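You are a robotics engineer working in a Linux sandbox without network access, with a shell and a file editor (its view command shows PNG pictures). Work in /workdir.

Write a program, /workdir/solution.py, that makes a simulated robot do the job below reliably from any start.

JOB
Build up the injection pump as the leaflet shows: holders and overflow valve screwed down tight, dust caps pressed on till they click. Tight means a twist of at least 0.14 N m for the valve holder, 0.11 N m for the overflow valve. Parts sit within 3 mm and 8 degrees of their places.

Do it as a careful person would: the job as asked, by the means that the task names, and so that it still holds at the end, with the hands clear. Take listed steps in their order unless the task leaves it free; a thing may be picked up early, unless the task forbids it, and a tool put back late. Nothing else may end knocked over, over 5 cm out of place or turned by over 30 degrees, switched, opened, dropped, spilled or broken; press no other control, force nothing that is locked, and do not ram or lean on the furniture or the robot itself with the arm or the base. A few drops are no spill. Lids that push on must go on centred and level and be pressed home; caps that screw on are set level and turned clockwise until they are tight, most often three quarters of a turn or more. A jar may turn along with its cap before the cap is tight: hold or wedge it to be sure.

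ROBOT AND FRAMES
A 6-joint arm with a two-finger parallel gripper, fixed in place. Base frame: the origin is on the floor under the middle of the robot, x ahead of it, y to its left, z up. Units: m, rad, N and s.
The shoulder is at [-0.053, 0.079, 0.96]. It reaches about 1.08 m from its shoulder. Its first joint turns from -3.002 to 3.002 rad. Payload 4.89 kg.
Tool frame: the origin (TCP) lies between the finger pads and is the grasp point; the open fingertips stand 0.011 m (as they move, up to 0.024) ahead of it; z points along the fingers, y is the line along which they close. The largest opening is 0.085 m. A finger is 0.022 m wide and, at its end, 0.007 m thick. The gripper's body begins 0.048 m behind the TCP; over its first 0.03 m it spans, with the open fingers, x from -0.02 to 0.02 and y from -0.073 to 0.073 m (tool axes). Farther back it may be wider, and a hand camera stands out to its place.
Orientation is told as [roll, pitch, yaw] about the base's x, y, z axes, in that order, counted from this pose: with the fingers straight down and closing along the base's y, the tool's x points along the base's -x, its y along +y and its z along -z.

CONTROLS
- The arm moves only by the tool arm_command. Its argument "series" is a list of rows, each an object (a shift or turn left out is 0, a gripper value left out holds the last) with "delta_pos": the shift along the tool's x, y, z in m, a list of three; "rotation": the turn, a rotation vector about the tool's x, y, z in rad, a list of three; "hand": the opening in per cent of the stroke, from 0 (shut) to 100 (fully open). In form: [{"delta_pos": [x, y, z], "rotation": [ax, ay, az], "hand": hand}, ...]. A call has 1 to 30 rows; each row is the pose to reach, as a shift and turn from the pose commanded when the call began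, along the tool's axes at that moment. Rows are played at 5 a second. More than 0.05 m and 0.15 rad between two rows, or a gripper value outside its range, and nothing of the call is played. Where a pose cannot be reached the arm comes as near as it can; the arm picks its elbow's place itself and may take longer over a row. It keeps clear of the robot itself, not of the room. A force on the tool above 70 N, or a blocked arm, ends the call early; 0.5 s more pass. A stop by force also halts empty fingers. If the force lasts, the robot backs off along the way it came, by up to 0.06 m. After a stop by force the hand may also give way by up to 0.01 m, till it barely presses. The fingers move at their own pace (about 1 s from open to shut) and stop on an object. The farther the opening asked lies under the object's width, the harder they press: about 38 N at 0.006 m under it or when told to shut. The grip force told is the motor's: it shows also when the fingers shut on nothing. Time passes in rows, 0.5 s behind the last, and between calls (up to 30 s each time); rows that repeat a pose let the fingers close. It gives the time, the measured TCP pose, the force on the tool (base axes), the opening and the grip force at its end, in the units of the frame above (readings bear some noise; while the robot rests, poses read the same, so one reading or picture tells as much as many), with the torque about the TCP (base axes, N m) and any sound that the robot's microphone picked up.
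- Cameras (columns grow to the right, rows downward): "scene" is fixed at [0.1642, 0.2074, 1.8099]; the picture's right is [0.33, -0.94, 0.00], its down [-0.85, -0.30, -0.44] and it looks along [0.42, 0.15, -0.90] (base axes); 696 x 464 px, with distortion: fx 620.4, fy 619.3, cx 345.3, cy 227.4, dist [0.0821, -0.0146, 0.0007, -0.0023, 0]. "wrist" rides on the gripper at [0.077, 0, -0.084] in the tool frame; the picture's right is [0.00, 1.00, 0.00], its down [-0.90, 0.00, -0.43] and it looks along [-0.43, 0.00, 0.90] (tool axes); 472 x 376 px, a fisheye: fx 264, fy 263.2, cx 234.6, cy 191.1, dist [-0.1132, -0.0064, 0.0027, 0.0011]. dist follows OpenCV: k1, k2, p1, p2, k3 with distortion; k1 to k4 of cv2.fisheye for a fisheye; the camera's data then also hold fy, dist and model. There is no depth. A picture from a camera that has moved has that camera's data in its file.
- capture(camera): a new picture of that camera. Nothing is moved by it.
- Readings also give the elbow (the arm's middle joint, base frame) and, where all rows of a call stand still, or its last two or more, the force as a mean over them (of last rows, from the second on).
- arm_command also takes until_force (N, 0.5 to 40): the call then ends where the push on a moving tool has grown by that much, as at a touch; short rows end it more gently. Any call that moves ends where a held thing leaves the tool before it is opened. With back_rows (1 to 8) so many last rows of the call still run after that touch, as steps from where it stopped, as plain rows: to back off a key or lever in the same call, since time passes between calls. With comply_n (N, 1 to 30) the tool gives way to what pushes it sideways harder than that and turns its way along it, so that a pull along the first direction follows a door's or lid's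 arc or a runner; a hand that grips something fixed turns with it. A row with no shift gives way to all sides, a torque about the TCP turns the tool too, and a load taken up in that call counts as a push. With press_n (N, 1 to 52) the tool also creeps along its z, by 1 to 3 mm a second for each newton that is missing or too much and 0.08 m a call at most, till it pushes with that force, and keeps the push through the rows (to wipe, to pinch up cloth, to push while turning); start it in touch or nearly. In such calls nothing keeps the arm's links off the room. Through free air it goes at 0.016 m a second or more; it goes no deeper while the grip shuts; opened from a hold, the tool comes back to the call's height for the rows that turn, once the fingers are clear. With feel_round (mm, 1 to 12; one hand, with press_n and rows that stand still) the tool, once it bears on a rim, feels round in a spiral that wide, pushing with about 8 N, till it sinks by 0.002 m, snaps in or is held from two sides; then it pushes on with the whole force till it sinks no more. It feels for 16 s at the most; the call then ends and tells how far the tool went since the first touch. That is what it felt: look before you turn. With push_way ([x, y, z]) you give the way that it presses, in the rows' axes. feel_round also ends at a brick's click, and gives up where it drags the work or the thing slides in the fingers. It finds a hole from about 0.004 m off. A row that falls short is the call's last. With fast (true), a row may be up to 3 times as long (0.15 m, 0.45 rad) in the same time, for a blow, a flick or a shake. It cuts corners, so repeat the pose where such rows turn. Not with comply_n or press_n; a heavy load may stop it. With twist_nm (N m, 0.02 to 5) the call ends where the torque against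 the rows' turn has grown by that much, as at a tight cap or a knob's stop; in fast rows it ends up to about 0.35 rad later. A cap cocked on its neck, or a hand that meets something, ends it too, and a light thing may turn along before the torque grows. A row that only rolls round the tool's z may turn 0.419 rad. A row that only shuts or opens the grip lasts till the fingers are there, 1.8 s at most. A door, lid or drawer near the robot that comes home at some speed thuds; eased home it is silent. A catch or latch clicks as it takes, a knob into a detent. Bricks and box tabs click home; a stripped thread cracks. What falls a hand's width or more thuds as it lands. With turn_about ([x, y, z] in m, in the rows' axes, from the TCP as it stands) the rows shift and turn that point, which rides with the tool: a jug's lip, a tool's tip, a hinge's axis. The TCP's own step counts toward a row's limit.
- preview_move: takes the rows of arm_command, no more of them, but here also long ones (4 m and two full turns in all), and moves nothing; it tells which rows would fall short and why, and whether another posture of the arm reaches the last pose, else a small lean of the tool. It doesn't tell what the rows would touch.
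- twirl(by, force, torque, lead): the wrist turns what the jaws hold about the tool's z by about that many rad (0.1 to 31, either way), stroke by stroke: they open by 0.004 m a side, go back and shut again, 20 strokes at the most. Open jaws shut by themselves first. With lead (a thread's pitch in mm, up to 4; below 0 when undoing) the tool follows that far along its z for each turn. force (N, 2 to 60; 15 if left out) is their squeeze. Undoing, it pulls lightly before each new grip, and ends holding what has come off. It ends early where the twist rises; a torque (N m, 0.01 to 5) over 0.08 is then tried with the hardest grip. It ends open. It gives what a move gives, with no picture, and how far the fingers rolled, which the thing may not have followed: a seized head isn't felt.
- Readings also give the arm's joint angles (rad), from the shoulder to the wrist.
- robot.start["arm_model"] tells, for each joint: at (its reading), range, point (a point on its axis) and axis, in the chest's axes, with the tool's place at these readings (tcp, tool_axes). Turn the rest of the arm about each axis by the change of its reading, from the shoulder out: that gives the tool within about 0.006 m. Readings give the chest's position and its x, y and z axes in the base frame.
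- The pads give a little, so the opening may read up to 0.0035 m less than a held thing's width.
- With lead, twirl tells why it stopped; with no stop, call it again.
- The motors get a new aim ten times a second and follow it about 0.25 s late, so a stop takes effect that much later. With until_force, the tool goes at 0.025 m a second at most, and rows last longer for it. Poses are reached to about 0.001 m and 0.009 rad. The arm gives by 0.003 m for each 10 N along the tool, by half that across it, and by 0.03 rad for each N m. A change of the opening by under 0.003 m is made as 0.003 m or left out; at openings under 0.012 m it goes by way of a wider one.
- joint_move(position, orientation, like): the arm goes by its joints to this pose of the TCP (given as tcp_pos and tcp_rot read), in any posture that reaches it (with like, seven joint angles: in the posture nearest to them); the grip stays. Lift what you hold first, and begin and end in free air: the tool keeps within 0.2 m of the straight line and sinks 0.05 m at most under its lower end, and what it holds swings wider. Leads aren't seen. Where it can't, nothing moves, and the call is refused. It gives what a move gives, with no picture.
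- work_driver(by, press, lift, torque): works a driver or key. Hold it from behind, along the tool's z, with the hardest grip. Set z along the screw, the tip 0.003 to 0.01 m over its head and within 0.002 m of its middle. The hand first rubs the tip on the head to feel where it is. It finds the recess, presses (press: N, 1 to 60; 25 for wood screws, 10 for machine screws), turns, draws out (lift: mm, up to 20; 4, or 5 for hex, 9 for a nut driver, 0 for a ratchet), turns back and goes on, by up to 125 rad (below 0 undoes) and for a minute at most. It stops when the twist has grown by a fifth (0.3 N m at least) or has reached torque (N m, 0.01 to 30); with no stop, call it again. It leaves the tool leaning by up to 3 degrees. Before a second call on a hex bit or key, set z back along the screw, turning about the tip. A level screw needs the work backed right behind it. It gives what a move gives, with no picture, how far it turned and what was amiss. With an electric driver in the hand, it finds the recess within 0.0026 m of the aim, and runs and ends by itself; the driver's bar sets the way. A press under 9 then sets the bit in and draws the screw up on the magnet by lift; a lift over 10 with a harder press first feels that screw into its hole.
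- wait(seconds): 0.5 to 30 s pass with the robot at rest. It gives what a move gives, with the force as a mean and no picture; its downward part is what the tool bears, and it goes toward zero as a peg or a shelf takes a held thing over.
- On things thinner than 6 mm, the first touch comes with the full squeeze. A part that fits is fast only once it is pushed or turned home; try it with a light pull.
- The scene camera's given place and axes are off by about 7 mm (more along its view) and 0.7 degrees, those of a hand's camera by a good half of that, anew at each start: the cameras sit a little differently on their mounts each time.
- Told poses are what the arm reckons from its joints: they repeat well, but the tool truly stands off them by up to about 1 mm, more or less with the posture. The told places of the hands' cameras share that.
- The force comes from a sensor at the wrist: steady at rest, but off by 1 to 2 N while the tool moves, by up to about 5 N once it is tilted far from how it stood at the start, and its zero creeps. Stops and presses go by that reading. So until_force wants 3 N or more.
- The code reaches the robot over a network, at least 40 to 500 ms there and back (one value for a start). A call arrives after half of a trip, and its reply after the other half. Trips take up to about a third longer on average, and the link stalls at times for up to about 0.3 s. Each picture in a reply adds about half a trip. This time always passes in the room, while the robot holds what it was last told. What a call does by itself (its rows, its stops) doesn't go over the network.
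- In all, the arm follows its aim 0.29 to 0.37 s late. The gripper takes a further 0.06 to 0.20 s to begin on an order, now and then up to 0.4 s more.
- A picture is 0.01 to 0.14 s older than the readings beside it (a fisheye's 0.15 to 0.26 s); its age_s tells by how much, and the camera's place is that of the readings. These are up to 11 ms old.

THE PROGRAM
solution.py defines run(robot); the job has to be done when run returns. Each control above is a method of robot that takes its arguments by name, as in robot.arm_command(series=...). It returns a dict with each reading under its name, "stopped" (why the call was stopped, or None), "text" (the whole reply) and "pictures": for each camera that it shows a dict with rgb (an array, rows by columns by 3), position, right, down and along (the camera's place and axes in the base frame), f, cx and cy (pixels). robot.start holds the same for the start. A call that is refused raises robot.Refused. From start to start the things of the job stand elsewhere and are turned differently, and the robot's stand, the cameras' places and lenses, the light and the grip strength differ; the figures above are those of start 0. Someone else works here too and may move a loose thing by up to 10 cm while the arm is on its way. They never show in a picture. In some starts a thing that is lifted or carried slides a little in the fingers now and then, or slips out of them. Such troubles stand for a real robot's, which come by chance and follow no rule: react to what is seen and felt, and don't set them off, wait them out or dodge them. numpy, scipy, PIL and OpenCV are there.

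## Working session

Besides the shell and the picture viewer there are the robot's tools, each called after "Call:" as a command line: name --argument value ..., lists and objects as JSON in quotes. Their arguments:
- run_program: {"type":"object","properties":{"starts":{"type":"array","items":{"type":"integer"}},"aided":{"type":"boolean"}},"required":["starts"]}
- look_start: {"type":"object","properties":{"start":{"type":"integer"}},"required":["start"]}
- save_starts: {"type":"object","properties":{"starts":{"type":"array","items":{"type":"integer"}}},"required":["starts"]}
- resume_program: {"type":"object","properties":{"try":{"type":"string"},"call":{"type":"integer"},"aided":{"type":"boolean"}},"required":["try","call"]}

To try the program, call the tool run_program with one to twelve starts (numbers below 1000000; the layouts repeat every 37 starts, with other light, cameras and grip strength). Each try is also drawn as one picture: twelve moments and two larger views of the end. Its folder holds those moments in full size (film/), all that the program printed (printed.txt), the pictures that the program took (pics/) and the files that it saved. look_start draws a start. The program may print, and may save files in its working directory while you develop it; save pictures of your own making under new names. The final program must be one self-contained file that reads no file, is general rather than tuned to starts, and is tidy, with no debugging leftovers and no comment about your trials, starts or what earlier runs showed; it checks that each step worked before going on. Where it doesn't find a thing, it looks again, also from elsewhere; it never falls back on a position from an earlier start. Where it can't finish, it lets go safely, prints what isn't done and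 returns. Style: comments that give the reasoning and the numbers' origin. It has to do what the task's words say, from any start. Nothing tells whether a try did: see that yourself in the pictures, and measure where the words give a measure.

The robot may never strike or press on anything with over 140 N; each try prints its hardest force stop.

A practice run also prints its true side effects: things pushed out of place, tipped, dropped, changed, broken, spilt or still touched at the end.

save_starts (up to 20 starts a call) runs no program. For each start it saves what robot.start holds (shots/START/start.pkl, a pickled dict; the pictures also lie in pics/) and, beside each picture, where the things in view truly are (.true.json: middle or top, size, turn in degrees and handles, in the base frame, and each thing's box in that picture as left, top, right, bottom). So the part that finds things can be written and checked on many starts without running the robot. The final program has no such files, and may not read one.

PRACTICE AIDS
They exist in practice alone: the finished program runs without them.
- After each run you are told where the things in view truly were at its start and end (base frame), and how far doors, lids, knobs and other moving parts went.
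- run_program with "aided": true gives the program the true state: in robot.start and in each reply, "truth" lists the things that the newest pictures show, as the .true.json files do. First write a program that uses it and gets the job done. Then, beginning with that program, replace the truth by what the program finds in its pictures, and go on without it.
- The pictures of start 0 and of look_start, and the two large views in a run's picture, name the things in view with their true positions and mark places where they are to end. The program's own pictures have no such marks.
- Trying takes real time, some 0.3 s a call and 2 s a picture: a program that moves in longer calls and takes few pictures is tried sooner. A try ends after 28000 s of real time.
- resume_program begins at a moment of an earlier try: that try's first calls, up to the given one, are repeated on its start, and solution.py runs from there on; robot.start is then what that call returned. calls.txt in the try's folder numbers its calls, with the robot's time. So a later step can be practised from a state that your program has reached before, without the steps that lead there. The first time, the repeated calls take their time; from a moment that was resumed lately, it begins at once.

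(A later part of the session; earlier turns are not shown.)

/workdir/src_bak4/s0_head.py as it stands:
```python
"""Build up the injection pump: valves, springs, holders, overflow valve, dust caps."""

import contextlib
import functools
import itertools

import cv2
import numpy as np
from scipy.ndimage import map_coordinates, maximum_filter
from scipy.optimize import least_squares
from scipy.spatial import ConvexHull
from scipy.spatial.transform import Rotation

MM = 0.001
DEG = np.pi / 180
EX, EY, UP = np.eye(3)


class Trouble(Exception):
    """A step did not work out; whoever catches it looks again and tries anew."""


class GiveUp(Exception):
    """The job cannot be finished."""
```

```bash
cd /workdir && cat src/s0_head.py src/s1_geometry.py src/s2_arm.py src/s3_things.py
```

```text
"""Build up the injection pump: valves, springs, holders, overflow valve, dust caps.

The ports leave a part about a millimetre of play, less than the cameras are off as told. So the
hand camera is first calibrated on the pump's own ports, and all else is measured with it:

1. Find the pump, then survey the bench: its edges, the boards, the leaflet, the loose parts.
2. For each step of the leaflet, measure a part in two close-ups, stand it up if it lies, carry it
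   to its port, lower it by touch, and screw it down or press it on.
3. Touch its top. The step is done only if the height is right and the torque or the click came;
   otherwise the part is looked for again, fastened again, or taken out and set in anew.
"""

import contextlib
import copy
import functools
import itertools

import cv2
import numpy as np
from scipy.ndimage import map_coordinates, maximum_filter
from scipy.optimize import least_squares
from scipy.spatial.transform import Rotation

MM = 0.001
DEG = np.pi / 180
EX, EY, UP = np.eye(3)


class Trouble(Exception):
    """A step did not work out; whoever catches it looks again and tries anew."""


class GiveUp(Exception):
    """The job cannot be finished."""
# ---------------------------------------------------------------------------------------------
# Geometry. Poses are 4 x 4 matrices, lengths metres; tables of dimensions are in millimetres.
# ---------------------------------------------------------------------------------------------

def unit(v):
    v = np.asarray(v, float)
    return v / (np.linalg.norm(v, axis=-1, keepdims=True) + 1e-12)


def turn(vector):
    return Rotation.from_rotvec(vector).as_matrix()


def turn_of(matrix):
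    return Rotation.from_matrix(matrix).as_rotvec()


def pose(position=(0, 0, 0), rotation=np.eye(3)):
    position, rotation = np.asarray(position, float), np.asarray(rotation, float)
    out = np.zeros(np.broadcast_shapes(position.shape[:-1], rotation.shape[:-2]) + (4, 4))
    out[..., :3, :3], out[..., :3, 3], out[..., 3, 3] = rotation, position, 1
    return out


def inverse(frame):
    back = np.swapaxes(frame[..., :3, :3], -1, -2)
    return pose(-(back @ frame[..., :3, 3:])[..., 0], back)


def moved(frame, points):
    return np.asarray(points, float) @ frame[:3, :3].T + frame[:3, 3]


def shifted(frame, shift):
    return pose(frame[..., :3, 3] + shift, frame[..., :3, :3])


def heading(angle):
    return np.stack([np.cos(angle), np.sin(angle), np.zeros_like(angle)], -1)


def angle_between(a, b):
    return np.arccos(np.clip(np.sum(unit(a) * unit(b), -1), -1, 1))


def gap_between(a, b):
    """Distance and angle between two poses."""
    return (np.linalg.norm(a[:3, 3] - b[:3, 3]),
            np.linalg.norm(turn_of(a[:3, :3].T @ b[:3, :3])))


def line(start, end, step=0.04, step_turn=0.13):
    """Poses along the straight way from start (left out) to end."""
    distance, angle = gap_between(start, end)
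    count = max(1, int(np.ceil(max(distance / step, angle / step_turn))))
    share = np.arange(1, count + 1)[:, None] / count
    swing = turn_of(start[:3, :3].T @ end[:3, :3])
    return pose(start[:3, 3] + share * (end[:3, 3] - start[:3, 3]),
                start[:3, :3] @ turn(share * swing))


def climb(score, start, steps, halvings=4):
    """Go uphill from start, one number at a time, in ever shorter steps."""
    best = np.array(start, float)
    top = score(best)
    for size in 0.5 ** np.arange(halvings + 1):
        for _ in range(12):
            before = top
            for step in np.diag(steps)[np.flatnonzero(steps)] * size:
                for trial in (best + step, best - step):
                    value = score(trial)
                    if value > top:
                        best, top = trial, value
                        break
            if top == before:
                break
    return best, top


def box_points(x0, x1, y0, y1, z0, z1, step):
    """Points on the faces of a box that is given in millimetres."""
    ticks = [np.linspace(a, b, int(np.ceil((b - a) / step)) + 1)
             for a, b in ((x0, x1), (y0, y1), (z0, z1))]
    grid = np.stack(np.meshgrid(*ticks), -1).reshape(-1, 3)
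    outer = np.isclose(grid, [x0, y0, z0]) | np.isclose(grid, [x1, y1, z1])
    return grid[outer.any(1)] * MM


class Solid:
    """Boxes (x0, x1, y0, y1, z0, z1) and rods along z (z0, z1, width, sides) at a pose.

    A rod with 6 sides is a hexagon whose width is across its flats, one of which faces x.
    """

    def __init__(self, frame, boxes=(), rods=()):
        self.frame = frame
        self.boxes = np.reshape(boxes, (-1, 3, 2)) * MM
        self.rods = [(z0 * MM, z1 * MM, width * MM / 2, sides) for z0, z1, width, sides in rods]
        around = [[(-1.16 * r, 1.16 * r)] * 2 + [(z0, z1)] for z0, z1, r, _ in self.rods]
        every = np.array([*self.boxes, *around])
        self.low, self.high = every[..., 0].min(0), every[..., 1].max(0)

    def near(self, points, margin):
        """Which of the points lie within the margin of the box round the whole solid."""
        local = (points - self.frame[:3, 3]) @ self.frame[:3, :3]
        return np.all((local > self.low - margin) & (local < self.high + margin), -1)

    def distance(self, points):
        """How far each point is from the solid; below zero inside it."""
        local = (points - self.frame[:3, 3]) @ self.frame[:3, :3]
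        x, y, z = np.moveaxis(local, -1, 0)
        excesses = [[np.maximum(low - c, c - high) for c, (low, high) in zip((x, y, z), box)]
                    for box in self.boxes]
        for z0, z1, radius, sides in self.rods:
            out = np.maximum(abs(x), abs(x) / 2 + abs(y) * 0.866) if sides else np.hypot(x, y)
            excesses.append([out - radius, np.maximum(z0 - z, z - z1)])
        best = np.full(x.shape, np.inf)
        for excess in map(np.array, excesses):
            outside = np.sqrt((np.maximum(excess, 0) ** 2).sum(0))
            best = np.minimum(best, outside + np.minimum(excess.max(0), 0))
        return best

    def reach(self, eye, rays, skin=0.0):
        """How far each ray runs from the eye till it meets one of the boxes; inf if never."""
        start = moved(inverse(self.frame), eye)
        pace = 1 / (np.moveaxis(rays @ self.frame[:3, :3], -1, 0) + 1e-12).astype(np.float32)
        best = np.full(rays.shape[:-1], np.inf, np.float32)
        for box in np.float32(self.boxes + [-skin, skin] - start[:, None]):
            slabs = [(p * low, p * high) for p, (low, high) in zip(pace, box)]
            enter = np.maximum.reduce([np.minimum(*slab) for slab in slabs])
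            leave = np.minimum.reduce([np.maximum(*slab) for slab in slabs])
            best = np.where((enter < leave) & (leave > 0), np.minimum(best, enter), best)
        return best
# ---------------------------------------------------------------------------------------------
# The robot: its shape, its reach and its moves.
# ---------------------------------------------------------------------------------------------

STROKE = 0.085
TOOL_DOWN = np.diag([-1.0, 1.0, -1.0])          # the tool's axes at roll, pitch and yaw zero
# The hand camera as the robot reports it: 25.5 degrees towards the fingers.
CAMERA_MOUNT = pose([0.0777, -0.0006, -0.0853],
                    turn(-25.5 * DEG * EY) @ turn(90 * DEG * UP))


def leaning(lean):
    """The tool's axes when it leans by this much towards x, about the line on which it closes."""
    return turn(-lean * EY) @ TOOL_DOWN


def fingertip(opening):
    """How far the fingertips stand ahead of the TCP: they swing on links of 57 mm."""
    return -0.0325 + np.sqrt(0.057 ** 2 - (opening / 2 - 0.006) ** 2)


def finger_boxes(opening):
    """One finger in the tool frame (mm), as measured in the hand camera's pictures."""
    tip, face = fingertip(opening) / MM, opening / 2 / MM
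    return [(-11, 11, face, face + 7, tip - 10, tip),
            (-11, 11, face, face + 12.5, tip - 42, tip - 10),
            (-19.5, 19.5, face, face + 16, -60, tip - 42),
            (-14, 14, face + 16, face + 33, -60, tip - 44)]


@functools.cache
def hand_points(opening):
    """Points on the fingertips, and on the rest of the hand with its camera (tool frame)."""
    tip, shank, knuckle, link = finger_boxes(opening)
    wide = max(65, link[3])
    along = np.linspace(0, 1, 6)[:, None] * MM
    lever = [np.array([x, link[3], link[5]]) * (MM - along) + np.array([x, wide, -63]) * along
             for x in (-14, 0, 14)]
    tips = np.vstack([box_points(*tip, 2.8), box_points(*shank, 4.5)])
    side = np.vstack([box_points(*knuckle, 8), box_points(*link, 9), *lever])
    ring = heading(np.arange(16) * np.pi / 8) * 0.041
    body = [box_points(-14, 14, -wide, wide, -95, -63, 14),
            box_points(-20, 20, -25, 25, -63, -48, 14),
            *[ring + z * UP for z in np.arange(-0.2, -0.075, 0.02)],
            box_points(-62, -36, -22, 22, -135, -88, 14),              # the cable box
            box_points(40, 80, -6, 6, -134, -116, 12),                 # the camera's stalk
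            moved(CAMERA_MOUNT, box_points(-16, 16, -16, 16, -36, 0, 9))]
    mirror = np.array([1, -1, 1])
    return np.vstack([tips, tips * mirror]), np.vstack([side, side * mirror, *body])


def hand_solid(tool, opening):
    """What of the hand can stand in its own camera's view."""
    one = finger_boxes(opening) + [(-20, 20, 0, 76, -95, fingertip(opening) / MM - 58)]
    other = [(x0, x1, -y1, -y0, z0, z1) for x0, x1, y0, y1, z0, z1 in one]
    return Solid(tool, one + other)


class Kinematics:
    """Closed-form kinematics of the six-joint arm, elbow up, from the robot's own model."""

    def __init__(self, start):
        model = start["arm_model"]
        points = np.array(model["point"]) + start["chest position"]
        side, last = np.array(model["axis"])[[1, 6]]
        wrist = points[6] + last * ((points[5] - points[6]) @ last)

        def length(a, b):
            return np.linalg.norm(a - b - side * ((a - b) @ side))

        self.base = np.array([*points[0, :2], points[1, 2]])
        self.offset = (wrist - self.base) @ side
        self.upper, self.fore = length(points[3], points[1]), length(points[4], points[3])
        self.knuckle = length(wrist, points[4])
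        self.tool = np.linalg.norm(np.array(model["tcp"]) + start["chest position"] - wrist)
        # Keep off the joints' ends and off the wrist's dead point. The elbow is neither
        # stretched nor bent so far that the wrist comes against the robot's own column.
        self.limits = np.array(model["range"])[[0, 1, 3, 4, 5, 6]] + [0.08, -0.08]
        self.limits[2], self.limits[4] = (0.18, 2.6), (0.35, np.pi - 0.35)

    def joints(self, tools):
        """Joint angles for tool poses; NaN where a pose is out of reach."""
        z, y = tools[..., :3, 2], tools[..., :3, 1]
        wrist = tools[..., :3, 3] - self.tool * z - self.base
        with np.errstate(invalid="ignore"):
            q1 = (np.arctan2(wrist[..., 1], wrist[..., 0])
                  - np.arcsin(self.offset / np.hypot(wrist[..., 0], wrist[..., 1])))
            out, side = heading(q1), heading(q1 + np.pi / 2)
            link = unit(np.cross(z, side))
            end = wrist - self.knuckle * link
            reach, height = np.sum(end * out, -1), end[..., 2]
            q3 = np.arccos((reach ** 2 + height ** 2 - self.upper ** 2 - self.fore ** 2)
                           / (2 * self.upper * self.fore))
            q2 = np.arctan2(reach, height) - np.arctan2(self.fore * np.sin(q3),
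                                                        self.upper + self.fore * np.cos(q3))
            q4 = q2 + q3 + np.pi / 2 - np.arctan2(np.sum(link * out, -1), link[..., 2])
            q6 = np.arctan2(np.sum(np.cross(side, y) * z, -1), np.sum(side * y, -1))
            return np.stack([q1, q2, q3, q4, angle_between(z, side), q6], -1)

    def allowed(self, joints, slack=0.0):
        low, high = self.limits.T
        return np.all((joints > low - slack) & (joints < high + slack), -1)

    def links(self, joints):
        """The elbow, the forearm's end, the wrist's centre and the tool pose."""
        q1, q2, q3, q4, q5, q6 = np.moveaxis(joints[..., None], -2, 0)
        out, side = heading(q1[..., 0]), heading(q1[..., 0] + np.pi / 2)

        def towards(angle):
            return np.sin(angle) * out + np.cos(angle) * UP

        elbow = self.base + self.upper * towards(q2)
        end = elbow + self.fore * towards(q2 + q3)
        link = towards(q2 + q3 - q4 + np.pi / 2)
        wrist = end + self.offset * side + self.knuckle * link
        z = np.cos(q5) * side + np.sin(q5) * np.cross(side, link)
        y = np.cos(q6) * np.cross(link, z) + np.sin(q6) * link
        return elbow, end, wrist, pose(wrist + self.tool * z,
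                                       np.stack([np.cross(y, z), y, z], -1))

    def balls(self, joints):
        """Centres of balls of 60 mm radius that cover the forearm and the wrist joints."""
        elbow, end, wrist, _ = self.links(joints)
        corner = end + self.offset * heading(joints[0] + np.pi / 2)
        return np.vstack([np.linspace(elbow, end, 8), np.linspace(end, corner, 3)[1:],
                          np.linspace(corner, wrist, 3)[1:]])


class Arm:
    """Plays paths on the robot and keeps its last readings."""

    def __init__(self, robot):
        self.robot = robot
        self.kinematics = Kinematics(robot.start)
        self.clicked = False
        self.note(robot.start)

    def note(self, reply):
        self.clicked |= any(sound in str(reply.get("heard")) for sound in ("snap", "click"))
        self.tool = pose(reply["tcp_pos"],
                         Rotation.from_euler("xyz", reply["tcp_rot"]).as_matrix() @ TOOL_DOWN)
        self.opening = reply["opening"]

    def order(self, control, **arguments):
        """Call a control that moves the robot; returns why it was stopped, or None."""
        try:
            reply = control(**arguments)
        except self.robot.Refused as refusal:
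            raise Trouble(f"a move was refused: {refusal}") from None
        self.note(reply)
        return reply["stopped"]

    def play(self, path, opening=None, **options):
        """Go through the poses; returns why the move was stopped, or None.

        Rows count from the measured pose, so a short move also takes out what the last one
        fell short by.
        """
        path = list(path)
        while path:
            steps = inverse(self.tool) @ np.array(path[:30])
            swings = turn_of(steps[:, :3, :3])
            # A rotation vector flips at half a turn, so one call stays well under that.
            count = max(1, int(np.cumprod(np.linalg.norm(swings, axis=1) < 2.8).sum()))
            rows = [{"delta_pos": step[:3, 3].tolist(), "rotation": swing.tolist()}
                    for step, swing in zip(steps[:count], swings)]
            if opening is not None:
                rows[0]["hand"] = float(np.clip(100 * opening / STROKE, 0, 100))
            stopped = self.order(self.robot.arm_command, series=rows, **options)
            if stopped:
                return stopped
            path = path[count:]
            if path:
                path = list(line(self.tool, path[0])) + path[1:]
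        return None

    def go(self, goal, step=0.04, **options):
        return self.play(line(self.tool, goal, step), **options)

    def settle(self, goal, within=0.35 * MM, tries=3):
        """Correct the pose till the reading agrees with the goal. The joints stick and then
        jump by some tenths of a millimetre, so only a share of a small error is asked for."""
        for _ in range(tries):
            error = goal[:3, 3] - self.tool[:3, 3]
            distance, angle = gap_between(self.tool, goal)
            if np.hypot(*error[:2]) < within and abs(error[2]) < 0.5 * MM and angle < 0.012:
                break
            aim = goal if angle > 0.006 else pose(goal[:3, 3], self.tool[:3, :3])
            self.go(shifted(aim, -0.25 * error) if distance < MM else aim)

    def set_fingers(self, opening):
        self.play([self.tool], opening=opening)

    def picture(self):
        return self.robot.capture(camera="wrist")["pictures"]["wrist"]
# ---------------------------------------------------------------------------------------------
# The things of the job, measured in calibrated close-ups.
# ---------------------------------------------------------------------------------------------

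# The pump's frame lies on the bench under the middle of the four big ports: x points to the
# drive shaft, y to the back. Plates are continued into the bench, so that a point inside one
# counts as sunk by its whole depth.
PUMP_TOP = 118 * MM
PORT_X = np.array([-72, -24, 24, 72, 122]) * MM
PORT_RADIUS = np.array([11.1, 11.1, 11.1, 11.1, 8.1]) * MM
FOOT_PLATE = (-110, 137, -61, 61, -8, 8)
PUMP_BRASS = [(-160, -128, -64, -44, 22, 82),        # the governor's lever, and the four bolts
              *[(x - 7, x + 7, y - 7, y + 7, 8, 13) for x in (-102, 127) for y in (-49, 49)]]
PUMP_STEEL = [(-100, 145, -26, 26, 78, 118),         # head with the ports
              (-88, 92, -34, -26, 75, 101),          # side cover
              (-100, 141, -37, 37, 8, 78),           # cam housing
              (-162, -98, -44, 44, 12, 112),         # governor
              (141, 158, -42, 42, 28, 68),           # round flange, as three boxes
              (141, 158, -35, 35, 15, 81),
              (141, 158, -24, 24, 6, 90),
              (158, 197, -13, 13, 35, 61)]           # drive shaft
PUMP_BOXES = [FOOT_PLATE, *PUMP_BRASS, *PUMP_STEEL]

# The two blue boards: the plate, then its rings and pegs.
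BOARDS = [[(-105, 105, -65, 65, -10, 10),
           *[(x - 11, x + 11, -46, -24, 10, 16) for x in (-75, -25, 25, 75)],
           *[(x - 3, x + 3, 32, 38, 10, 18) for x in (-75, -25, 25, 75)]],
          [(-130, 130, -65, 65, -10, 10),
           *[(x - 13, x + 13, 22, 48, 10, 16) for x in (-100, -50, 0, 50, 100)]]]

# The leaflet is an A3 sheet on a stand. The box takes in the stand, and 20 mm to either side,
# since the pump may hide a corner of the sheet.
LEAFLET_WIDTH, LEAFLET_LEAN = 420, 26 * DEG
LEAFLET_BOX = (-230, 230, -2, 150, 0, 297)

NAMES = {"valve": "delivery valve", "spring": "spring", "holder": "valve holder",
         "overflow": "overflow valve", "cap": "dust cap"}
# The parts from foot to top: (from, to, width, sides, surface). End faces have no length.
PROFILES = {
    "holder": [(0, 0, 15, 0, "black"), (0, 11, 20, 0, "brass"), (11, 29, 24, 6, "brass"),
               (29, 34, 19, 0, "brass"), (34, 46, 11, 0, "steel")],
    "cap": [(0, 17, 17, 0, "red")],
    "spring": [(0, 21, 10.5, 0, "green")],
    "overflow": [(0, 10, 13.5, 0, "black"), (10, 11.5, 19.5, 0, "mirror"),
                 (11.5, 33, 19, 6, "black"), (33, 38, 11, 0, "steel")],
    "valve": [(0, 16, 14.8, 0, "mirror"), (16, 16, 14.8, 0, "steel"), (16, 30, 6.6, 0, "black")],
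}


@functools.cache
def rims_of(kind):
    """Points on both rims of each section of a part, in the part's frame."""
    rims = []
    for z0, z1, width, sides, _ in PROFILES[kind]:
        ring = (heading((np.arange(18) // 3 + 0.5) * np.pi / 3) / 0.866 if sides
                else heading(np.arange(18) * np.pi / 9))
        rims.append([ring * width / 2 + z * UP for z in (z0, z1)])
    return np.reshape(rims, (-1, 36, 3)) * MM


class Part(Solid):
    """A loose part. Its frame lies in the middle of its foot, with z towards its top."""

    def __init__(self, kind, frame, likeness=1.0):
        super().__init__(frame, rods=[section[:4] for section in PROFILES[kind]])
        self.kind, self.length = kind, PROFILES[kind][-1][1] * MM
        self.axis, self.middle = frame[:3, 2], moved(frame, self.length / 2 * UP)
        self.score, self.likeness = 0.0, likeness    # its pixels' votes: their sum and their mean

    def points(self):
        return moved(self.frame, rims_of(self.kind).reshape(-1, 3))


class Bench:
    """What is known to stand on the bench, and how far the robot keeps from it."""

    def __init__(self, kinematics):
        self.kinematics = kinematics
        self.height = 0.74               # a usual bench; measured once the pump is found
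        self.top = None
        self.wood = None
        self.pump = None
        self.leaflet = None
        self.boards = []
        self.parts = []

    def port(self, index):
        return moved(self.pump.frame, [PORT_X[index], 0, PUMP_TOP])

    def fixtures(self):
        return [s for s in (self.pump, self.leaflet, *self.boards) if s is not None]

    def levels_near(self, place, radius):
        """The heights of the tops that a part near this place may rest on."""
        tops = [Solid(solid.frame, solid.boxes[:1] / MM) for solid in (self.pump, *self.boards)]
        return [self.height, *{self.height + top.boxes[0, 2, 1] for top in tops
                               if top.distance(place) < radius}]

    def likelihood(self, part):
        """A part neither sinks into things nor hangs in the air, and it is seldom tilted."""
        def apart(points):
            return min(solid.distance(points).min() for solid in (self.pump, *self.boards))

        ends = part.points().reshape(-1, 2, 18, 3)
        points = np.linspace(ends[:, 0], ends[:, 1], 4).reshape(-1, 3)
        prop, lowest = apart(points), points[:, 2].min()
        sunk = -min(prop, lowest - self.height)
        hanging = min(apart(np.array([[*part.middle[:2], lowest]])), lowest - self.height)
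        upright = abs(part.axis[2])
        tilted = 0.001 < upright < 0.99999 or 0.001 < abs(part.frame[2, 1]) * (upright < 0.5)
        return ((1 - np.clip((max(sunk, hanging) - 2.5 * MM) / 0.02, 0, 0.3))
                * (1 if not tilted else 0.96 if prop < 4 * MM else 0.85))

    def room(self, points, skip=None, most=0.03):
        """The least distance of each set of points from anything but the skipped part."""
        least = np.minimum(most, points[..., 2] - self.height)
        low, high = (pick(points.reshape(-1, 3), 0) for pick in (np.min, np.max))
        for thing in self.fixtures() + self.parts:
            if thing is not skip and thing.near((low + high) / 2,
                                                most + np.linalg.norm(high - low) / 2):
                near = thing.near(points, most)
                least[near] = np.minimum(least[near], thing.distance(points[near]))
        return least.min(-1)

    def body_room(self, tool, opening, forearm=0.06):
        """Room round the robot without its fingertips; below zero for a pose out of reach.

        The forearm is some 40 mm thick from its axis; only in passing may the hand come that near.
        """
        joints = self.kinematics.joints(tool)
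        if not self.kinematics.allowed(joints, slack=0.05):
            return -1.0
        body = moved(tool, hand_points(round(opening, 3))[1])
        balls = self.kinematics.balls(joints)
        own = np.linalg.norm(body[::5, None] - balls[:8], axis=-1).min() - forearm
        return min(self.room(body), self.room(balls, most=0.09) - 0.06, own)

    def hand_room(self, tool, opening, load, **options):
        """Room round the whole robot with what it carries."""
        tips = hand_points(round(opening, 3))[0]
        if load is not None:
            tips = np.vstack([tips, load.points()])
        return min(self.room(moved(tool, tips)), self.body_room(tool, opening, **options))
```

```bash
cd /workdir && cat src/s8_grips.py
```

```text
# ---------------------------------------------------------------------------------------------
# Choosing grips. Only an upright part, taken from above, goes to the pump. Any other is first
# stood on a free spot of the bench; if no grip allows that, it is laid down there.
# ---------------------------------------------------------------------------------------------

# For mounting: the width between the pads, and how high over the part's foot the fingertips may
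# be. They have to stay above the pump when the part is in, so a valve is held by its stem.
MOUNTING_GRIPS = {"valve": (6.6, (22, 23.5)), "spring": (10.5, (8, 11, 14)),
                  "holder": (24, (14,)), "overflow": (19, (15,)), "cap": (17, (5, 8))}
STEEPEST = 66 * DEG      # at a greater lean the gripper's body meets the bench
STANDING, LAYING = 3, 9  # what the extra handling costs, against the costs of a tight fit


class Grip:
    """A tool pose on a part. up is the direction in the tool's frame that is to point up when
    the part is put down; a grip for mounting gives none, as it keeps the part upright."""

    def __init__(self, part, tool, width, opening, up):
        self.part, self.tool, self.width, self.opening = part, tool, width, opening
        self.held = Part(part.kind, inverse(tool) @ part.frame)
        self.mounts, self.up, self.way_out = up is None, self.held.axis if up is None else up, UP
        # A hexagon that is taken by its corners may roll onto its flats.
        flats, sides = widest_section(part.kind)[2:]
        self.narrowest = flats if sides and width < flats / 0.86 else width


def widest_section(kind):
    z0, z1, width, sides, _ = max(PROFILES[kind], key=lambda row: row[2] * (row[1] - row[0]))
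    return z0 * MM, z1 * MM, width * MM, sides


def corner_drop(lean):
    """How much lower than its middle the corner of a leaning fingertip is."""
    return 11 * MM * np.sin(lean)


def mounting_options(part, lean):
    """Options are (cost, tool axes, width, fingertip places, their extra costs, up)."""
    width, heights = MOUNTING_GRIPS[part.kind]
    hexagon = is_hexagon(part.kind)
    aside, height = np.reshape(np.meshgrid([0] if hexagon else [0, -3, 3, -6, 6], heights), (2, -1))
    extra = abs(aside) / 5 + (height - heights[0]) / 6
    offsets = np.stack([aside * MM, 0 * aside, height * MM + corner_drop(lean)], 1)
    for spin in np.arange(30, 390, 60 if hexagon else 15) * DEG:
        spun = part.frame @ pose(rotation=turn(spin * UP))
        yield 0.0, spun[:3, :3] @ leaning(lean), width * MM, moved(spun, offsets), extra, None


def pad_places(axes, middle):
    """Fingertip places round a point: the point's offsets across the pad and from its end."""
    across, deep = np.reshape(np.meshgrid(np.arange(-10, 10.1, 2.5), np.arange(-4, 17)), (2, -1))
    return middle + (deep[:, None] * axes[:, 2] - across[:, None] * axes[:, 0]) * MM, across, deep


def level_with(axis):
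    """Up, in the tool's frame, when that axis lies level and the tool is as steep as can be."""
    return unit(axis * axis[2] - UP)


def side_options(part, stand):
    """Grips across the part's widest section, from any slant."""
    z0, z1, width, sides = widest_section(part.kind)
    first = 0 if sides else np.arctan2(*part.frame[2, 1::-1])     # with the pads side by side
    along = np.linspace(z0 - z1, z1 - z0, 41) / 2
    spins, slants = np.arange(0, 360, 30 if sides else 7.5), np.arange(-172.5, 181, 7.5)
    slanted = turn(slants[:, None] * DEG * EY) @ TOOL_DOWN
    for spin, axes in ((spin, axes) for spin in spins
                       for axes in part.frame[:3, :3] @ turn((first + spin * DEG) * UP) @ slanted):
        if -axes[2, 2] < np.cos(STEEPEST) or abs(axes[2, 1]) > 0.55:
            continue
        axis = part.axis @ axes
        up = axis if stand else level_with(axis)
        if stand and part.kind == "spring" and up[2] > 0:         # either end may be its foot
            up = -up
        lean, new_lean = angle_between(axes[:, 2], -UP), angle_between(up, -UP)
        if new_lean > STEEPEST:
            continue
        # The pads touch the part along a line, of which 4 mm must lie well inside their edges.
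        # Their ends are rounded, so a point counts in full only from 4 mm up the finger.
        places, across, deep = pad_places(axes, moved(part.frame, (z0 + z1) / 2 * UP))
        on_pad = ((abs(across[:, None] + along * axis[0] / MM) < 10)
                  * np.clip((deep[:, None] - along * axis[2] / MM - 1) / 3, 0, 1))
        length = on_pad.mean(1) * (z1 - z0) / MM
        extra = np.maximum(10 - length, 0) ** 2 / 10 + (abs(across) + abs(deep - 6)) / 12
        corners = bool(sides) and spin % 60 == 0
        cost = (lean ** 2 + new_lean ** 2 + 0.3 * corners + 2 * abs(axes[2, 1])
                + (STANDING if stand else LAYING))
        yield (cost, axes, width / 0.866 if corners else width, places[length > 4],
               extra[length > 4], up)


def end_options(part):
    """Grips on both end faces, for a part that lies hard against something."""
    for flip, roll in itertools.product((90, -90), np.arange(0, 360, 10)):
        axes = part.frame[:3, :3] @ turn(roll * DEG * UP) @ turn(flip * DEG * EX)
        lean = angle_between(axes[:, 2], -UP)
        if lean < STEEPEST and abs(axes[2, 1]) < 0.55:
            places, across, deep = pad_places(axes, part.middle)
            good = (abs(across) < 8) & (deep > 1.5)
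            extra = abs(across) / 6 + np.maximum(6 - deep, 0) / 3
            yield LAYING + 2 + lean ** 2, axes, part.length, places[good], extra[good], -UP


def squeeze_cost(room):
    """Fingertips like 3 mm of room, the sum of the errors of eye and arm; they need 1 mm."""
    return np.where(room < MM, np.inf, 0.8 * np.maximum(3 - room / MM, 0) ** 2)


def cheapest_grip(bench, part, options, failures):
    """The option and fingertip place that cost least, with the room round the hand counted in."""
    least, found = np.inf, None
    for cost, axes, width, places, extra, up in sorted(options, key=lambda option: option[0]):
        if cost >= least:
            break
        tools = pose(places - fingertip(width) * axes[:, 2], axes)
        joints = bench.kinematics.joints(tools)
        shut, body = hand_points(round(width, 3))
        # A middling wrist and a bent elbow move best.
        costs = cost + extra + 0.15 * abs(joints[:, 5]) + 6 * np.maximum(0.45 - joints[:, 2], 0)
        if up is not None:
            # Put down, the part should reach the bench first, or at least come within 2 mm of it.
            foot = ((part.points() - tools[:, None, :3, 3]) @ axes @ up).min(1)
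            costs += squeeze_cost(((shut @ up).min() - foot + 4 * MM) * 0.55)
            costs += squeeze_cost(((body @ up).min() - foot) / 3)
        for failure in failures:
            if gap_between(pose(rotation=axes), failure)[1] < 0.3:
                costs += 2 * (np.linalg.norm(tools[:, :3, 3] - failure[:3, 3], axis=1) < 0.02)
        good = (bench.kinematics.allowed(joints)
                & (tools[:, 2, 3] + (shut @ axes[2]).min() > bench.height))
        for gap, surcharge in ((6 * MM, 0), (4 * MM, 0.5), (2.5 * MM, 1.5)):
            good &= costs + surcharge < least
            if not good.any():
                break
            # Heights are known best, and a light touch from above is harmless: hence the 1.5 mm.
            tips = np.vstack([shut[::3], hand_points(round(width + 2 * gap, 3))[0]]) @ axes.T
            room = bench.room(tools[good, None, :3, 3] + tips + 1.5 * MM * UP, part, most=4 * MM)
            totals = costs[good] + surcharge + squeeze_cost(room)
            for index in np.argsort(totals)[::8]:
                if totals[index] < least:
                    grip = Grip(part, tools[good][index], width, width + 2 * gap, up)
                    total = totals[index] + way_out_cost(bench, grip)
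                    if total < least:
                        least, found = total, grip
    if found: found.cost = least   # dev
    return found


def way_out_cost(bench, grip):
    """Choose the way to and from the part: straight up if that is free, else along the fingers."""
    cost = squeeze_cost(bench.body_room(grip.tool, grip.opening) / 3)
    tips = hand_points(round(grip.opening, 3))[0]
    for way in (UP, unit(UP - grip.tool[:3, 2]), -grip.tool[:3, 2]) if cost < np.inf else ():
        path = [shifted(grip.tool, way * back) for back in np.array([6, 14, 24, 35, 50]) * MM]
        if all(bench.room(moved(tool, tips), grip.part) > MM
               and bench.body_room(tool, grip.opening) > 3 * MM for tool in path):
            grip.way_out = way
            return cost
    return np.inf


def choose_grip(bench, part, failures, lean):
    """The grip that brings the part nearest to being mounted by a hand with that lean, or None."""
    options = [*side_options(part, stand=True), *side_options(part, stand=False),
               *end_options(part), *(mounting_options(part, lean) if part.axis[2] > 0.999 else [])]
    return cheapest_grip(bench, part, options, failures)


def touches(bench, part):
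    """Ways to set the shut fingertips on a lying part, with a level edge across its back."""
    z0, z1, _, _ = widest_section(part.kind)
    back = np.array([*moved(part.frame, (z0 + z1) / 2 * UP)[:2], part.points()[:, 2].max()])
    tips, bearing = hand_points(0.0)[0], np.arctan2(*part.axis[1::-1])
    for along, share, askew, lean, spin in itertools.product(
            (0, -0.3, 0.3), (0.5, 0.2, 0.8), (0, 20, -20, 40, -40, 60, -60),
            (15, -15, 30, -30, 45, -45, 60, -60), (0, 90, 180, 270)):
        axes = turn((bearing + askew * DEG) * UP) @ leaning(lean * DEG) @ turn(spin * DEG * UP)
        heights = tips @ axes[2]
        edge = tips[heights < heights.min() + 0.1 * MM]
        contact = edge.min(0) + share * np.ptp(edge, axis=0)
        tool = pose(back + along * (z1 - z0) * part.axis - axes @ contact, axes)
        if bench.room(moved(tool, tips), part) > 1.5 * MM:
            touch = Grip(part, tool, 0.0, 0.0, UP)
            if way_out_cost(bench, touch) < np.inf:
                yield touch


def choose_drag(bench, part):
    """For a part that lies in a corner too tight for any grip: a touch on it, and the shortest
    stroke to where it can be gripped. The stroke runs along its axis, so that it does not roll."""
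    options = list(touches(bench, part)) if abs(part.axis[2]) < 0.5 else []
    rest = copy.copy(bench)
    rest.parts = [other for other in bench.parts if other is not part]
    for length, sign in itertools.product((0.025, 0.04, 0.06, 0.09), (1, -1)):
        stroke = sign * length * unit(part.axis * [1, 1, 0])
        shifts = np.linspace(0, 1, 8)[:, None] * stroke
        room = rest.room(part.points() + 3 * MM * UP + shifts[:, None])
        if room.min() < min(room[0], 0) - MM:
            continue
        touch = next((touch for touch in options if all(
            rest.hand_room(tool, 0.0, None) > MM for tool in shifted(touch.tool, shifts))), None)
        if touch and choose_grip(rest, Part(part.kind, shifted(part.frame, stroke)), [], 0):
            return touch, stroke
    raise Trouble(f"there is no room to take the {NAMES[part.kind]}")


def free_spots(bench, near):
    """Bare spots of the bench within easy reach from above, the roomy and near ones first."""
    (left, front, _), (right, _, _) = bench.top.low + 0.06, bench.top.high - 0.06
    ticks = np.meshgrid(np.arange(left, right, 0.02), np.arange(front, 0.04, 0.02), 0)
    spots = moved(bench.pump.frame, np.stack(ticks, -1).reshape(-1, 3))
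    room = np.min([thing.distance(spots + 5 * MM * UP)
                   for thing in bench.fixtures() + bench.parts], 0)
    reach = np.linalg.norm((spots - bench.kinematics.base)[:, :2], axis=1)
    cost = (np.linalg.norm(spots - near, axis=1) + 12 * np.maximum(0.05 - room, 0)
            + 3 * np.maximum(reach - 0.76, 0))
    good = (room > 0.028) & (reach > 0.42) & (reach < 0.86)
    return spots[good][np.argsort(cost[good])]


def resting_places(bench, held, up, opening, now):
    """Tool poses that set the held part on a free spot with up pointing up, the best first."""
    level = turn(np.pi * EX) @ turn(unit(np.cross(up, -UP)) * angle_between(up, -UP))
    turns = turn(np.arange(24)[:, None] * 15 * DEG * UP) @ level
    tips, body = hand_points(round(opening, 3))
    foot = (held.points() @ up).min()
    enough = min(12 * MM, (body @ up).min() - foot - MM)
    from_above = moved(pose(0.03 * UP, bench.pump.frame[:3, :3] @ TOOL_DOWN), body)
    for spot in free_spots(bench, (now[:3, 3] + bench.port(2)) / 2)[:150]:
        if bench.room(from_above + spot) < 0.01:     # no room to take it again
            continue
        tools = pose(spot - turns @ (held.middle + (foot - held.middle @ up) * up), turns)
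        joints = bench.kinematics.joints(tools)
        costs = np.abs(joints - bench.kinematics.joints(now))[:, 3:].sum(1) + abs(joints[:, 5])
        # A lying part can best be stood up when its top points at the robot.
        costs -= 8 * turns @ held.axis @ unit((bench.kinematics.base - spot) * [1, 1, 0])
        good = bench.kinematics.allowed(joints)
        for tool in tools[good][np.argsort(costs[good])][:8]:
            if (bench.body_room(tool, opening) > enough
                    and bench.body_room(shifted(tool, 0.05 * UP), opening) > enough
                    and bench.room(moved(tool, tips) + 8 * MM * UP) > 4 * MM):
                yield tool
```

```bash
cd /workdir && sed -n 1,330p src/s9_job.py
```

```text
# ---------------------------------------------------------------------------------------------
# The job.
# ---------------------------------------------------------------------------------------------

# The leaflet's steps in their order, as (part, port).
STEPS = [*itertools.product(("valve", "spring", "holder"), range(4)), ("overflow", 4),
         *itertools.product(["cap"], range(4))]
# The height of a part's foot over the pump's top, found by touch: set in, and home.
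SEATS = {"valve": (-20, -20), "spring": (-4, -4), "holder": (-3.3, -10.8),
         "overflow": (-3.3, -10.8), "cap": (23.6, 22.4)}
BENEATH = {"spring": "valve", "holder": "spring", "cap": "holder"}
TORQUES = {"holder": 0.22, "overflow": 0.18}     # over half as much again as the job asks for
# Where the bench is looked at, in the pump's frame; a search also takes in its back.
STATIONS = [(-0.42, 0), (-0.42, -0.15), (-0.25, -0.02), (-0.22, -0.16), (-0.07, -0.12),
            (0.08, -0.12), (0.24, -0.16), (0.27, -0.02), (0.44, -0.16), (0.46, 0)]
BACK_STATIONS = [(0.46, 0.16), (0.26, 0.12), (0.08, 0.07), (-0.08, 0.07), (-0.26, 0.12),
                 (-0.44, 0.16)]
CLOSE, FAR = 0.145, 0.29                         # camera distances for one part and for many


def name_of(kind, index):
    return NAMES[kind] if kind == "overflow" else f"{NAMES[kind]} {index + 1}"


def top_height(kind, home=True):
    """How high over the pump's top the part ends; zero for no part."""
    return (SEATS[kind][home] + PROFILES[kind][-1][1]) * MM if kind else 0.0


def touch_point(lean):
    """Where the shut fingers touch a top: leaning, they do so near their lower edge."""
    return np.array([8 * MM * (lean > 0), 0, fingertip(0)])


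class Finder(Mover):
    """Keeps track of the loose parts."""

    def __init__(self, robot):
        super().__init__(robot)
        self.mounted = {}
        self.surveys, self.search_due = 0, False

    def loose_parts(self, kind=None):
        return [part for part in self.bench.parts
                if part not in self.mounted.values() and kind in (None, part.kind)]

    def grid(self, middle, length, width):
        ticks = np.meshgrid(np.arange(-length, length, CELL), np.arange(-width, width, CELL), 0)
        return (np.stack(ticks, -1)[:, :, 0] @ self.bench.pump.frame[:3, :3].T
                + [*middle[:2], self.bench.height])

    def survey(self, views=()):
        """Look over the whole bench; each further time from other places."""
        bench, pump, views = self.bench, self.bench.pump.frame, list(views)
        first, aside = not self.surveys, heading(np.array(2.4 * self.surveys))
        self.surveys, self.search_due = self.surveys + 1, False
        for station in STATIONS if first else STATIONS + BACK_STATIONS:
            place = moved(pump, [*station, 0] + 0.03 * aside * (not first))
            direction = pump[:3, :3] @ unit([0, -0.2, 1] + 0.25 * aside * (not first))
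            with contextlib.suppress(Trouble):
                views.append(self.look_from(place, direction, FAR, ups=(0, 10, 20)))
        grid = self.grid(pump[:3, 3], 0.72, 0.36)
        if bench.top is None:
            bench.wood = wood_colour(views, bench.pump)
        evidence = [Evidence(view, bench) for view in views]
        bench.boards = max(find_boards(evidence, bench, grid), bench.boards, key=len)
        if bench.top is None:
            bench.top, bench.leaflet = find_top_and_leaflet(evidence, bench, grid)
        del evidence
        self.refresh(views, grid)

    def refresh(self, views, grid):
        """Replace what is known of the parts over the grid by what the views show there."""
        bench = self.bench
        evidence = [Evidence(view, bench) for view in views]
        inside = [part for part in self.loose_parts()
                  if np.linalg.norm(grid[..., :2] - part.middle[:2], axis=-1).min() < CELL]
        unseen = [part for part in inside
                  if all(np.mean(one.worth(part.points()) > 0.08) < 0.8 for one in evidence)]
        bench.parts = [part for part in bench.parts if part not in inside]
        for one, part in itertools.product(evidence, bench.parts):
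            one.spend(part)
        found = find_parts(evidence, bench, grid + 14 * MM * UP)
        bench.parts += found + [part for part in unseen
                                if all(new.distance(part.middle) > 5 * MM for new in found)]
        # A shadow can pass for a dark part, with a likeness of up to 0.5. So a faint find is
        # dropped if the kit is complete without it.
        for kind in PROFILES:
            needed = sum(step[0] == kind and step not in self.mounted for step in STEPS)
            spare = sorted(self.loose_parts(kind), key=lambda part: -part.likeness)[needed:]
            bench.parts = [part for part in bench.parts
                           if part not in spare or part.likeness > 0.55]

    def look_twice(self, place, distance):
        """Two pictures, from above and from 35 degrees aside: between them they give heights."""
        first = self.look_from(place, UP, distance)

        def awkward(back):
            apart = angle_between(back, first.eye - place)
            return (((angle_between(back, UP) - 35 * DEG) / (10 * DEG)) ** 2
                    + (np.maximum(28 * DEG - apart, 0) / (5 * DEG)) ** 2)

        return [first, self.look(place, distance, awkward)]

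    def look_round(self, place):
        """Look for parts as far round a place as one may have been moved or have rolled."""
        place = np.array([*place[:2], self.bench.height])
        # The pump would hide a place beside or under it, so look a little before it.
        while self.bench.pump.distance(place) < 0.02:
            place -= 0.01 * self.bench.pump.frame[:3, 1]
        self.refresh(self.look_twice(place, FAR), self.grid(place, 0.15, 0.15))

    def inspect(self, part):
        """Measure a part in close-ups, and its neighbours with it."""
        views = self.look_twice(part.middle, CLOSE)
        self.refresh(views, self.grid(part.middle, 0.05, 0.05))
        found = min(self.loose_parts(part.kind), default=None,
                    key=lambda other: np.linalg.norm(other.middle - part.middle))
        if found is None or np.linalg.norm(found.middle - part.middle) > 0.025:
            self.look_round(part.middle)
            raise Trouble(f"the {NAMES[part.kind]} is no longer where it was")
        if found.kind == "cap" and self.is_open_at_top(found, views):
            self.bench.parts.remove(found)
            found = turned_over(found)
            self.bench.parts.append(found)
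        return found

    def is_open_at_top(self, cap, views):
        """The open end of a cap is dark inside."""
        ends = [cap, turned_over(cap)]
        for end in ends:
            if hollowness(end, views) is None and abs(end.axis[2]) < 0.5:
                with contextlib.suppress(Trouble):
                    views.append(self.look_from(cap.middle, unit(end.axis + 0.8 * UP), CLOSE))
        top, foot = (hollowness(end, views) for end in ends)
        LOG('hollow', top, foot, cap.axis)
        # Half way between a closed end, at 0, and an open one that the light falls into, at 0.6.
        limit = 0.3
        return (limit if top is None else top) > (limit if foot is None else foot)


class Handler(Finder):
    """Takes loose parts and puts them down."""

    def __init__(self, robot):
        super().__init__(robot)
        self.grip = None
        self.failures = []               # tool poses at which taking a part went wrong
        self.lost_at = None              # about where a part has slipped out of the fingers

    def choose(self, kind):
        """The handiest loose part of a kind; upright and near ones first, stubborn ones last."""
        def effort(part):
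            tries = sum(np.linalg.norm(tool[:3, 3] - part.middle) < 0.035 for tool in self.failures)
            return (0.7 * tries + (part.axis[2] < 0.999)
                    + np.linalg.norm(part.middle - self.arm.tool[:3, 3]))

        for _ in range(3):
            if not self.loose_parts(kind):
                self.survey()
        if not self.loose_parts(kind):
            raise GiveUp(f"no {NAMES[kind]} is to be found")
        return min(self.loose_parts(kind), key=effort)

    def fetch(self, kind, lean):
        """Take a part; tells whether it is now held ready for mounting, or was only set out."""
        part = self.inspect(self.choose(kind))
        grip = choose_grip(self.bench, part, self.failures, lean)
        if grip is None:
            # Make room by taking a neighbour away.
            self.failures.append(pose(part.middle))
            others = [other for other in self.loose_parts()
                      if other is not part and other.distance(part.points()).min() < 0.025]
            if others:
                neighbour = self.inspect(others[len(self.failures) % len(others)])
                grip = choose_grip(self.bench, neighbour, self.failures, 0)
        if grip is None:
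            self.drag(part)
            return False
        LOG('grip', grip.part.kind, '%.1f' % grip.cost, grip.mounts or grip.up, grip.tool[:3, 2], '%.1f %.1f' % (grip.width / MM, grip.opening / MM), grip.way_out)
        self.failures.append(grip.tool)
        self.travel(shifted(grip.tool, 0.05 * grip.way_out), grip.opening)
        if has_moved(grip.part, Evidence(self.shoot(), self.bench)):
            raise Trouble(f"the {NAMES[grip.part.kind]} has moved")
        self.take(grip)
        self.failures.pop()
        if grip.mounts and grip.part.kind == kind:
            return True
        self.put_down()
        return False

    def drag(self, part):
        """Bear lightly on a part with the shut fingers, and draw it out of its corner."""
        touch, stroke = choose_drag(self.bench, part)
        LOG('drag', touch.tool[:3, 2], stroke, touch.way_out)
        self.arm.set_fingers(0)
        self.travel(shifted(touch.tool, 0.05 * touch.way_out))
        self.creep(touch.tool)
        start = self.arm.tool
        if gap_between(start, touch.tool)[0] < 5 * MM:       # else something other was in the way
            self.push(5, [*[start] * 5, *line(start, shifted(start, stroke), 2 * MM)])
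        self.arm.go(shifted(self.arm.tool, 0.05 * touch.way_out))

    def take(self, grip):
        """From above the part: close in, grip and lift."""
        self.grip = grip
        self.creep(grip.tool, force=5.0)
        if gap_between(self.arm.tool, grip.tool)[0] > 2.5 * MM:
            self.arm.go(shifted(self.arm.tool, 0.04 * grip.way_out))
            raise Trouble(f"the fingers did not get down to the {NAMES[grip.part.kind]}")
        # The pads centre the part between them; along them it stays where it is.
        short = (grip.tool[:3, 3] - self.arm.tool[:3, 3]) @ self.arm.tool[:3, :3] * [1, 0, 1]
        self.arm.set_fingers(grip.narrowest - 6 * MM)
        # A narrower opening means that only an edge is pinched, a wider one that something
        # else is between the pads.
        if not grip.narrowest - 1.5 * MM < self.arm.opening < grip.width + 4.5 * MM:
            self.arm.set_fingers(grip.opening)
            self.arm.go(shifted(self.arm.tool, 0.04 * grip.way_out))
            raise Trouble(f"the fingers did not close on the {NAMES[grip.part.kind]}")
        self.load = Part(grip.part.kind, shifted(grip.held.frame, short))
        self.bench.parts = [part for part in self.bench.parts if part is not grip.part]
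        self.arm.play(self.way_up())
        self.check_load()

    def way_up(self):
        """Poses that lift the part by 35 mm. A falling part can bounce twice that far aside, so
        near the bench's edge they first lead inwards, as low as there is room."""
        tool, top = self.arm.tool, self.bench.top
        up = min(0.05, 0.035 / self.grip.way_out[2]) * self.grip.way_out
        place = moved(inverse(top.frame) @ tool, self.load.middle)[:2]
        inward = top.frame[:3, :2] @ (place.clip(top.low[:2] + 0.09, top.high[:2] - 0.09) - place)
        for first, second in itertools.combinations_with_replacement((0.3, 0.6, 1), 2):
            start, end, last = shifted(tool, [first * up, second * up + inward, up + inward])
            across = line(start, end, 0.01)
            if inward.any() and all(self.room_at(step) > 7 * MM for step in across):
                return [*line(tool, start, 0.015), start, *across, *line(end, last, 0.015)]
        return line(tool, shifted(tool, up), 0.015)

    def holding(self):
        """Empty fingers would have closed to the 6 mm less that they were told."""
        return self.arm.opening > self.grip.narrowest - 4 * MM

    def check_load(self):
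        INHAND(self)
        if not self.holding():
            raise Trouble(f"the {NAMES[self.load.kind]} slipped out of the fingers")

    def let_go(self):
        self.arm.set_fingers(self.arm.opening + 10 * MM)
        part, self.load = Part(self.load.kind, self.arm.tool @ self.load.frame), None
        return part

    def resting_place(self):
        """Where the carried part can be put down, if need be where it lay; and the way out."""
        tools = resting_places(self.bench, self.load, self.grip.up, self.arm.opening + 10 * MM,
                               self.arm.tool)
        for tool in itertools.islice(tools, 0, 30, 3):
            if self.route(shifted(tool, CLEAR * UP)):
                return tool, UP
        self.failures.append(self.grip.tool)
        return self.grip.tool, self.grip.way_out

    def put_down(self):
        """Set the carried part on the bench.

        If it touches down too early, something unknown is there, and the spot counts as taken
        till it is looked at. If it does so on another spot too, the part has slid in the fingers.
        """
        for last_try in (False, True):
            tool, way_out = self.resting_place()
            self.travel(shifted(tool, CLEAR * way_out))
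            self.check_load()
            self.creep(shifted(tool, -4 * MM * UP), slowly=12 * MM)
            LOG('put down at %.1f' % ((self.arm.tool[2, 3] - tool[2, 3]) * 1000))
            self.check_load()
            if last_try or self.arm.tool[2, 3] < tool[2, 3] + 9 * MM:
                break
            self.rise(CLEAR)
            spot = [*moved(tool, self.load.middle)[:2], self.bench.height]
            self.bench.parts.append(Part(self.load.kind, pose(spot)))
        self.bench.parts.append(squared(self.let_go(), self.bench))
        self.arm.go(self.raised(shifted(self.arm.tool, 0.05 * way_out), 0), 0.02)

    def back_off(self):
        """After a trouble: note a loss, and get the hand clear."""
        if self.load is not None and not self.holding():
            # The fingers take a while to close on nothing, so the part left some 80 mm earlier.
            back = self.grip.tool[:3, 3] - self.arm.tool[:3, 3]
            self.lost_at = self.arm.tool[:3, 3] + unit(back) * min(0.08, np.linalg.norm(back))
            self.load = None
        if self.arm.tool[2, 3] < self.bench.height + PUMP_TOP + 0.09:
            with contextlib.suppress(Trouble):
                self.rise(0.05)

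    def recover(self):
        """Empty the hand, and find again what has slipped out of it."""
        if self.load is not None:
            self.put_down()
        if self.lost_at is not None:
            place, self.lost_at = self.lost_at, None
            known = len(self.loose_parts(self.grip.part.kind))
            self.look_round(place)
            self.search_due |= len(self.loose_parts(self.grip.part.kind)) <= known
        if self.search_due:
            self.survey()


class Fitter(Handler):
    """Mounts the parts on the pump."""

    def __init__(self, robot):
        super().__init__(robot)
        self.too_high = []               # by how much each mounted part felt too high

    def bias(self):
        """Eye and touch differ by up to 2 mm in height, but alike at all ports."""
        return np.median(self.too_high or 0)

    def outward(self, index):
        """Axes whose x points from the robot to a port."""
        return turn(np.arctan2(*(self.bench.port(index) - self.kinematics.base)[1::-1]) * UP)

    def lean_at(self, index, height=0.08, point=touch_point, elbow=0.25):
        """How far the hand must lean outwards to bring a point so high over a port.

        Upright, it reaches about 0.89 m; each degree adds 4.6 mm. The fingertips do not work
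        higher than 0.08 m over the pump.
        """
        for lean in np.arange(0, 25, 0.5) * DEG:
            axes = self.outward(index) @ leaning(lean)
```

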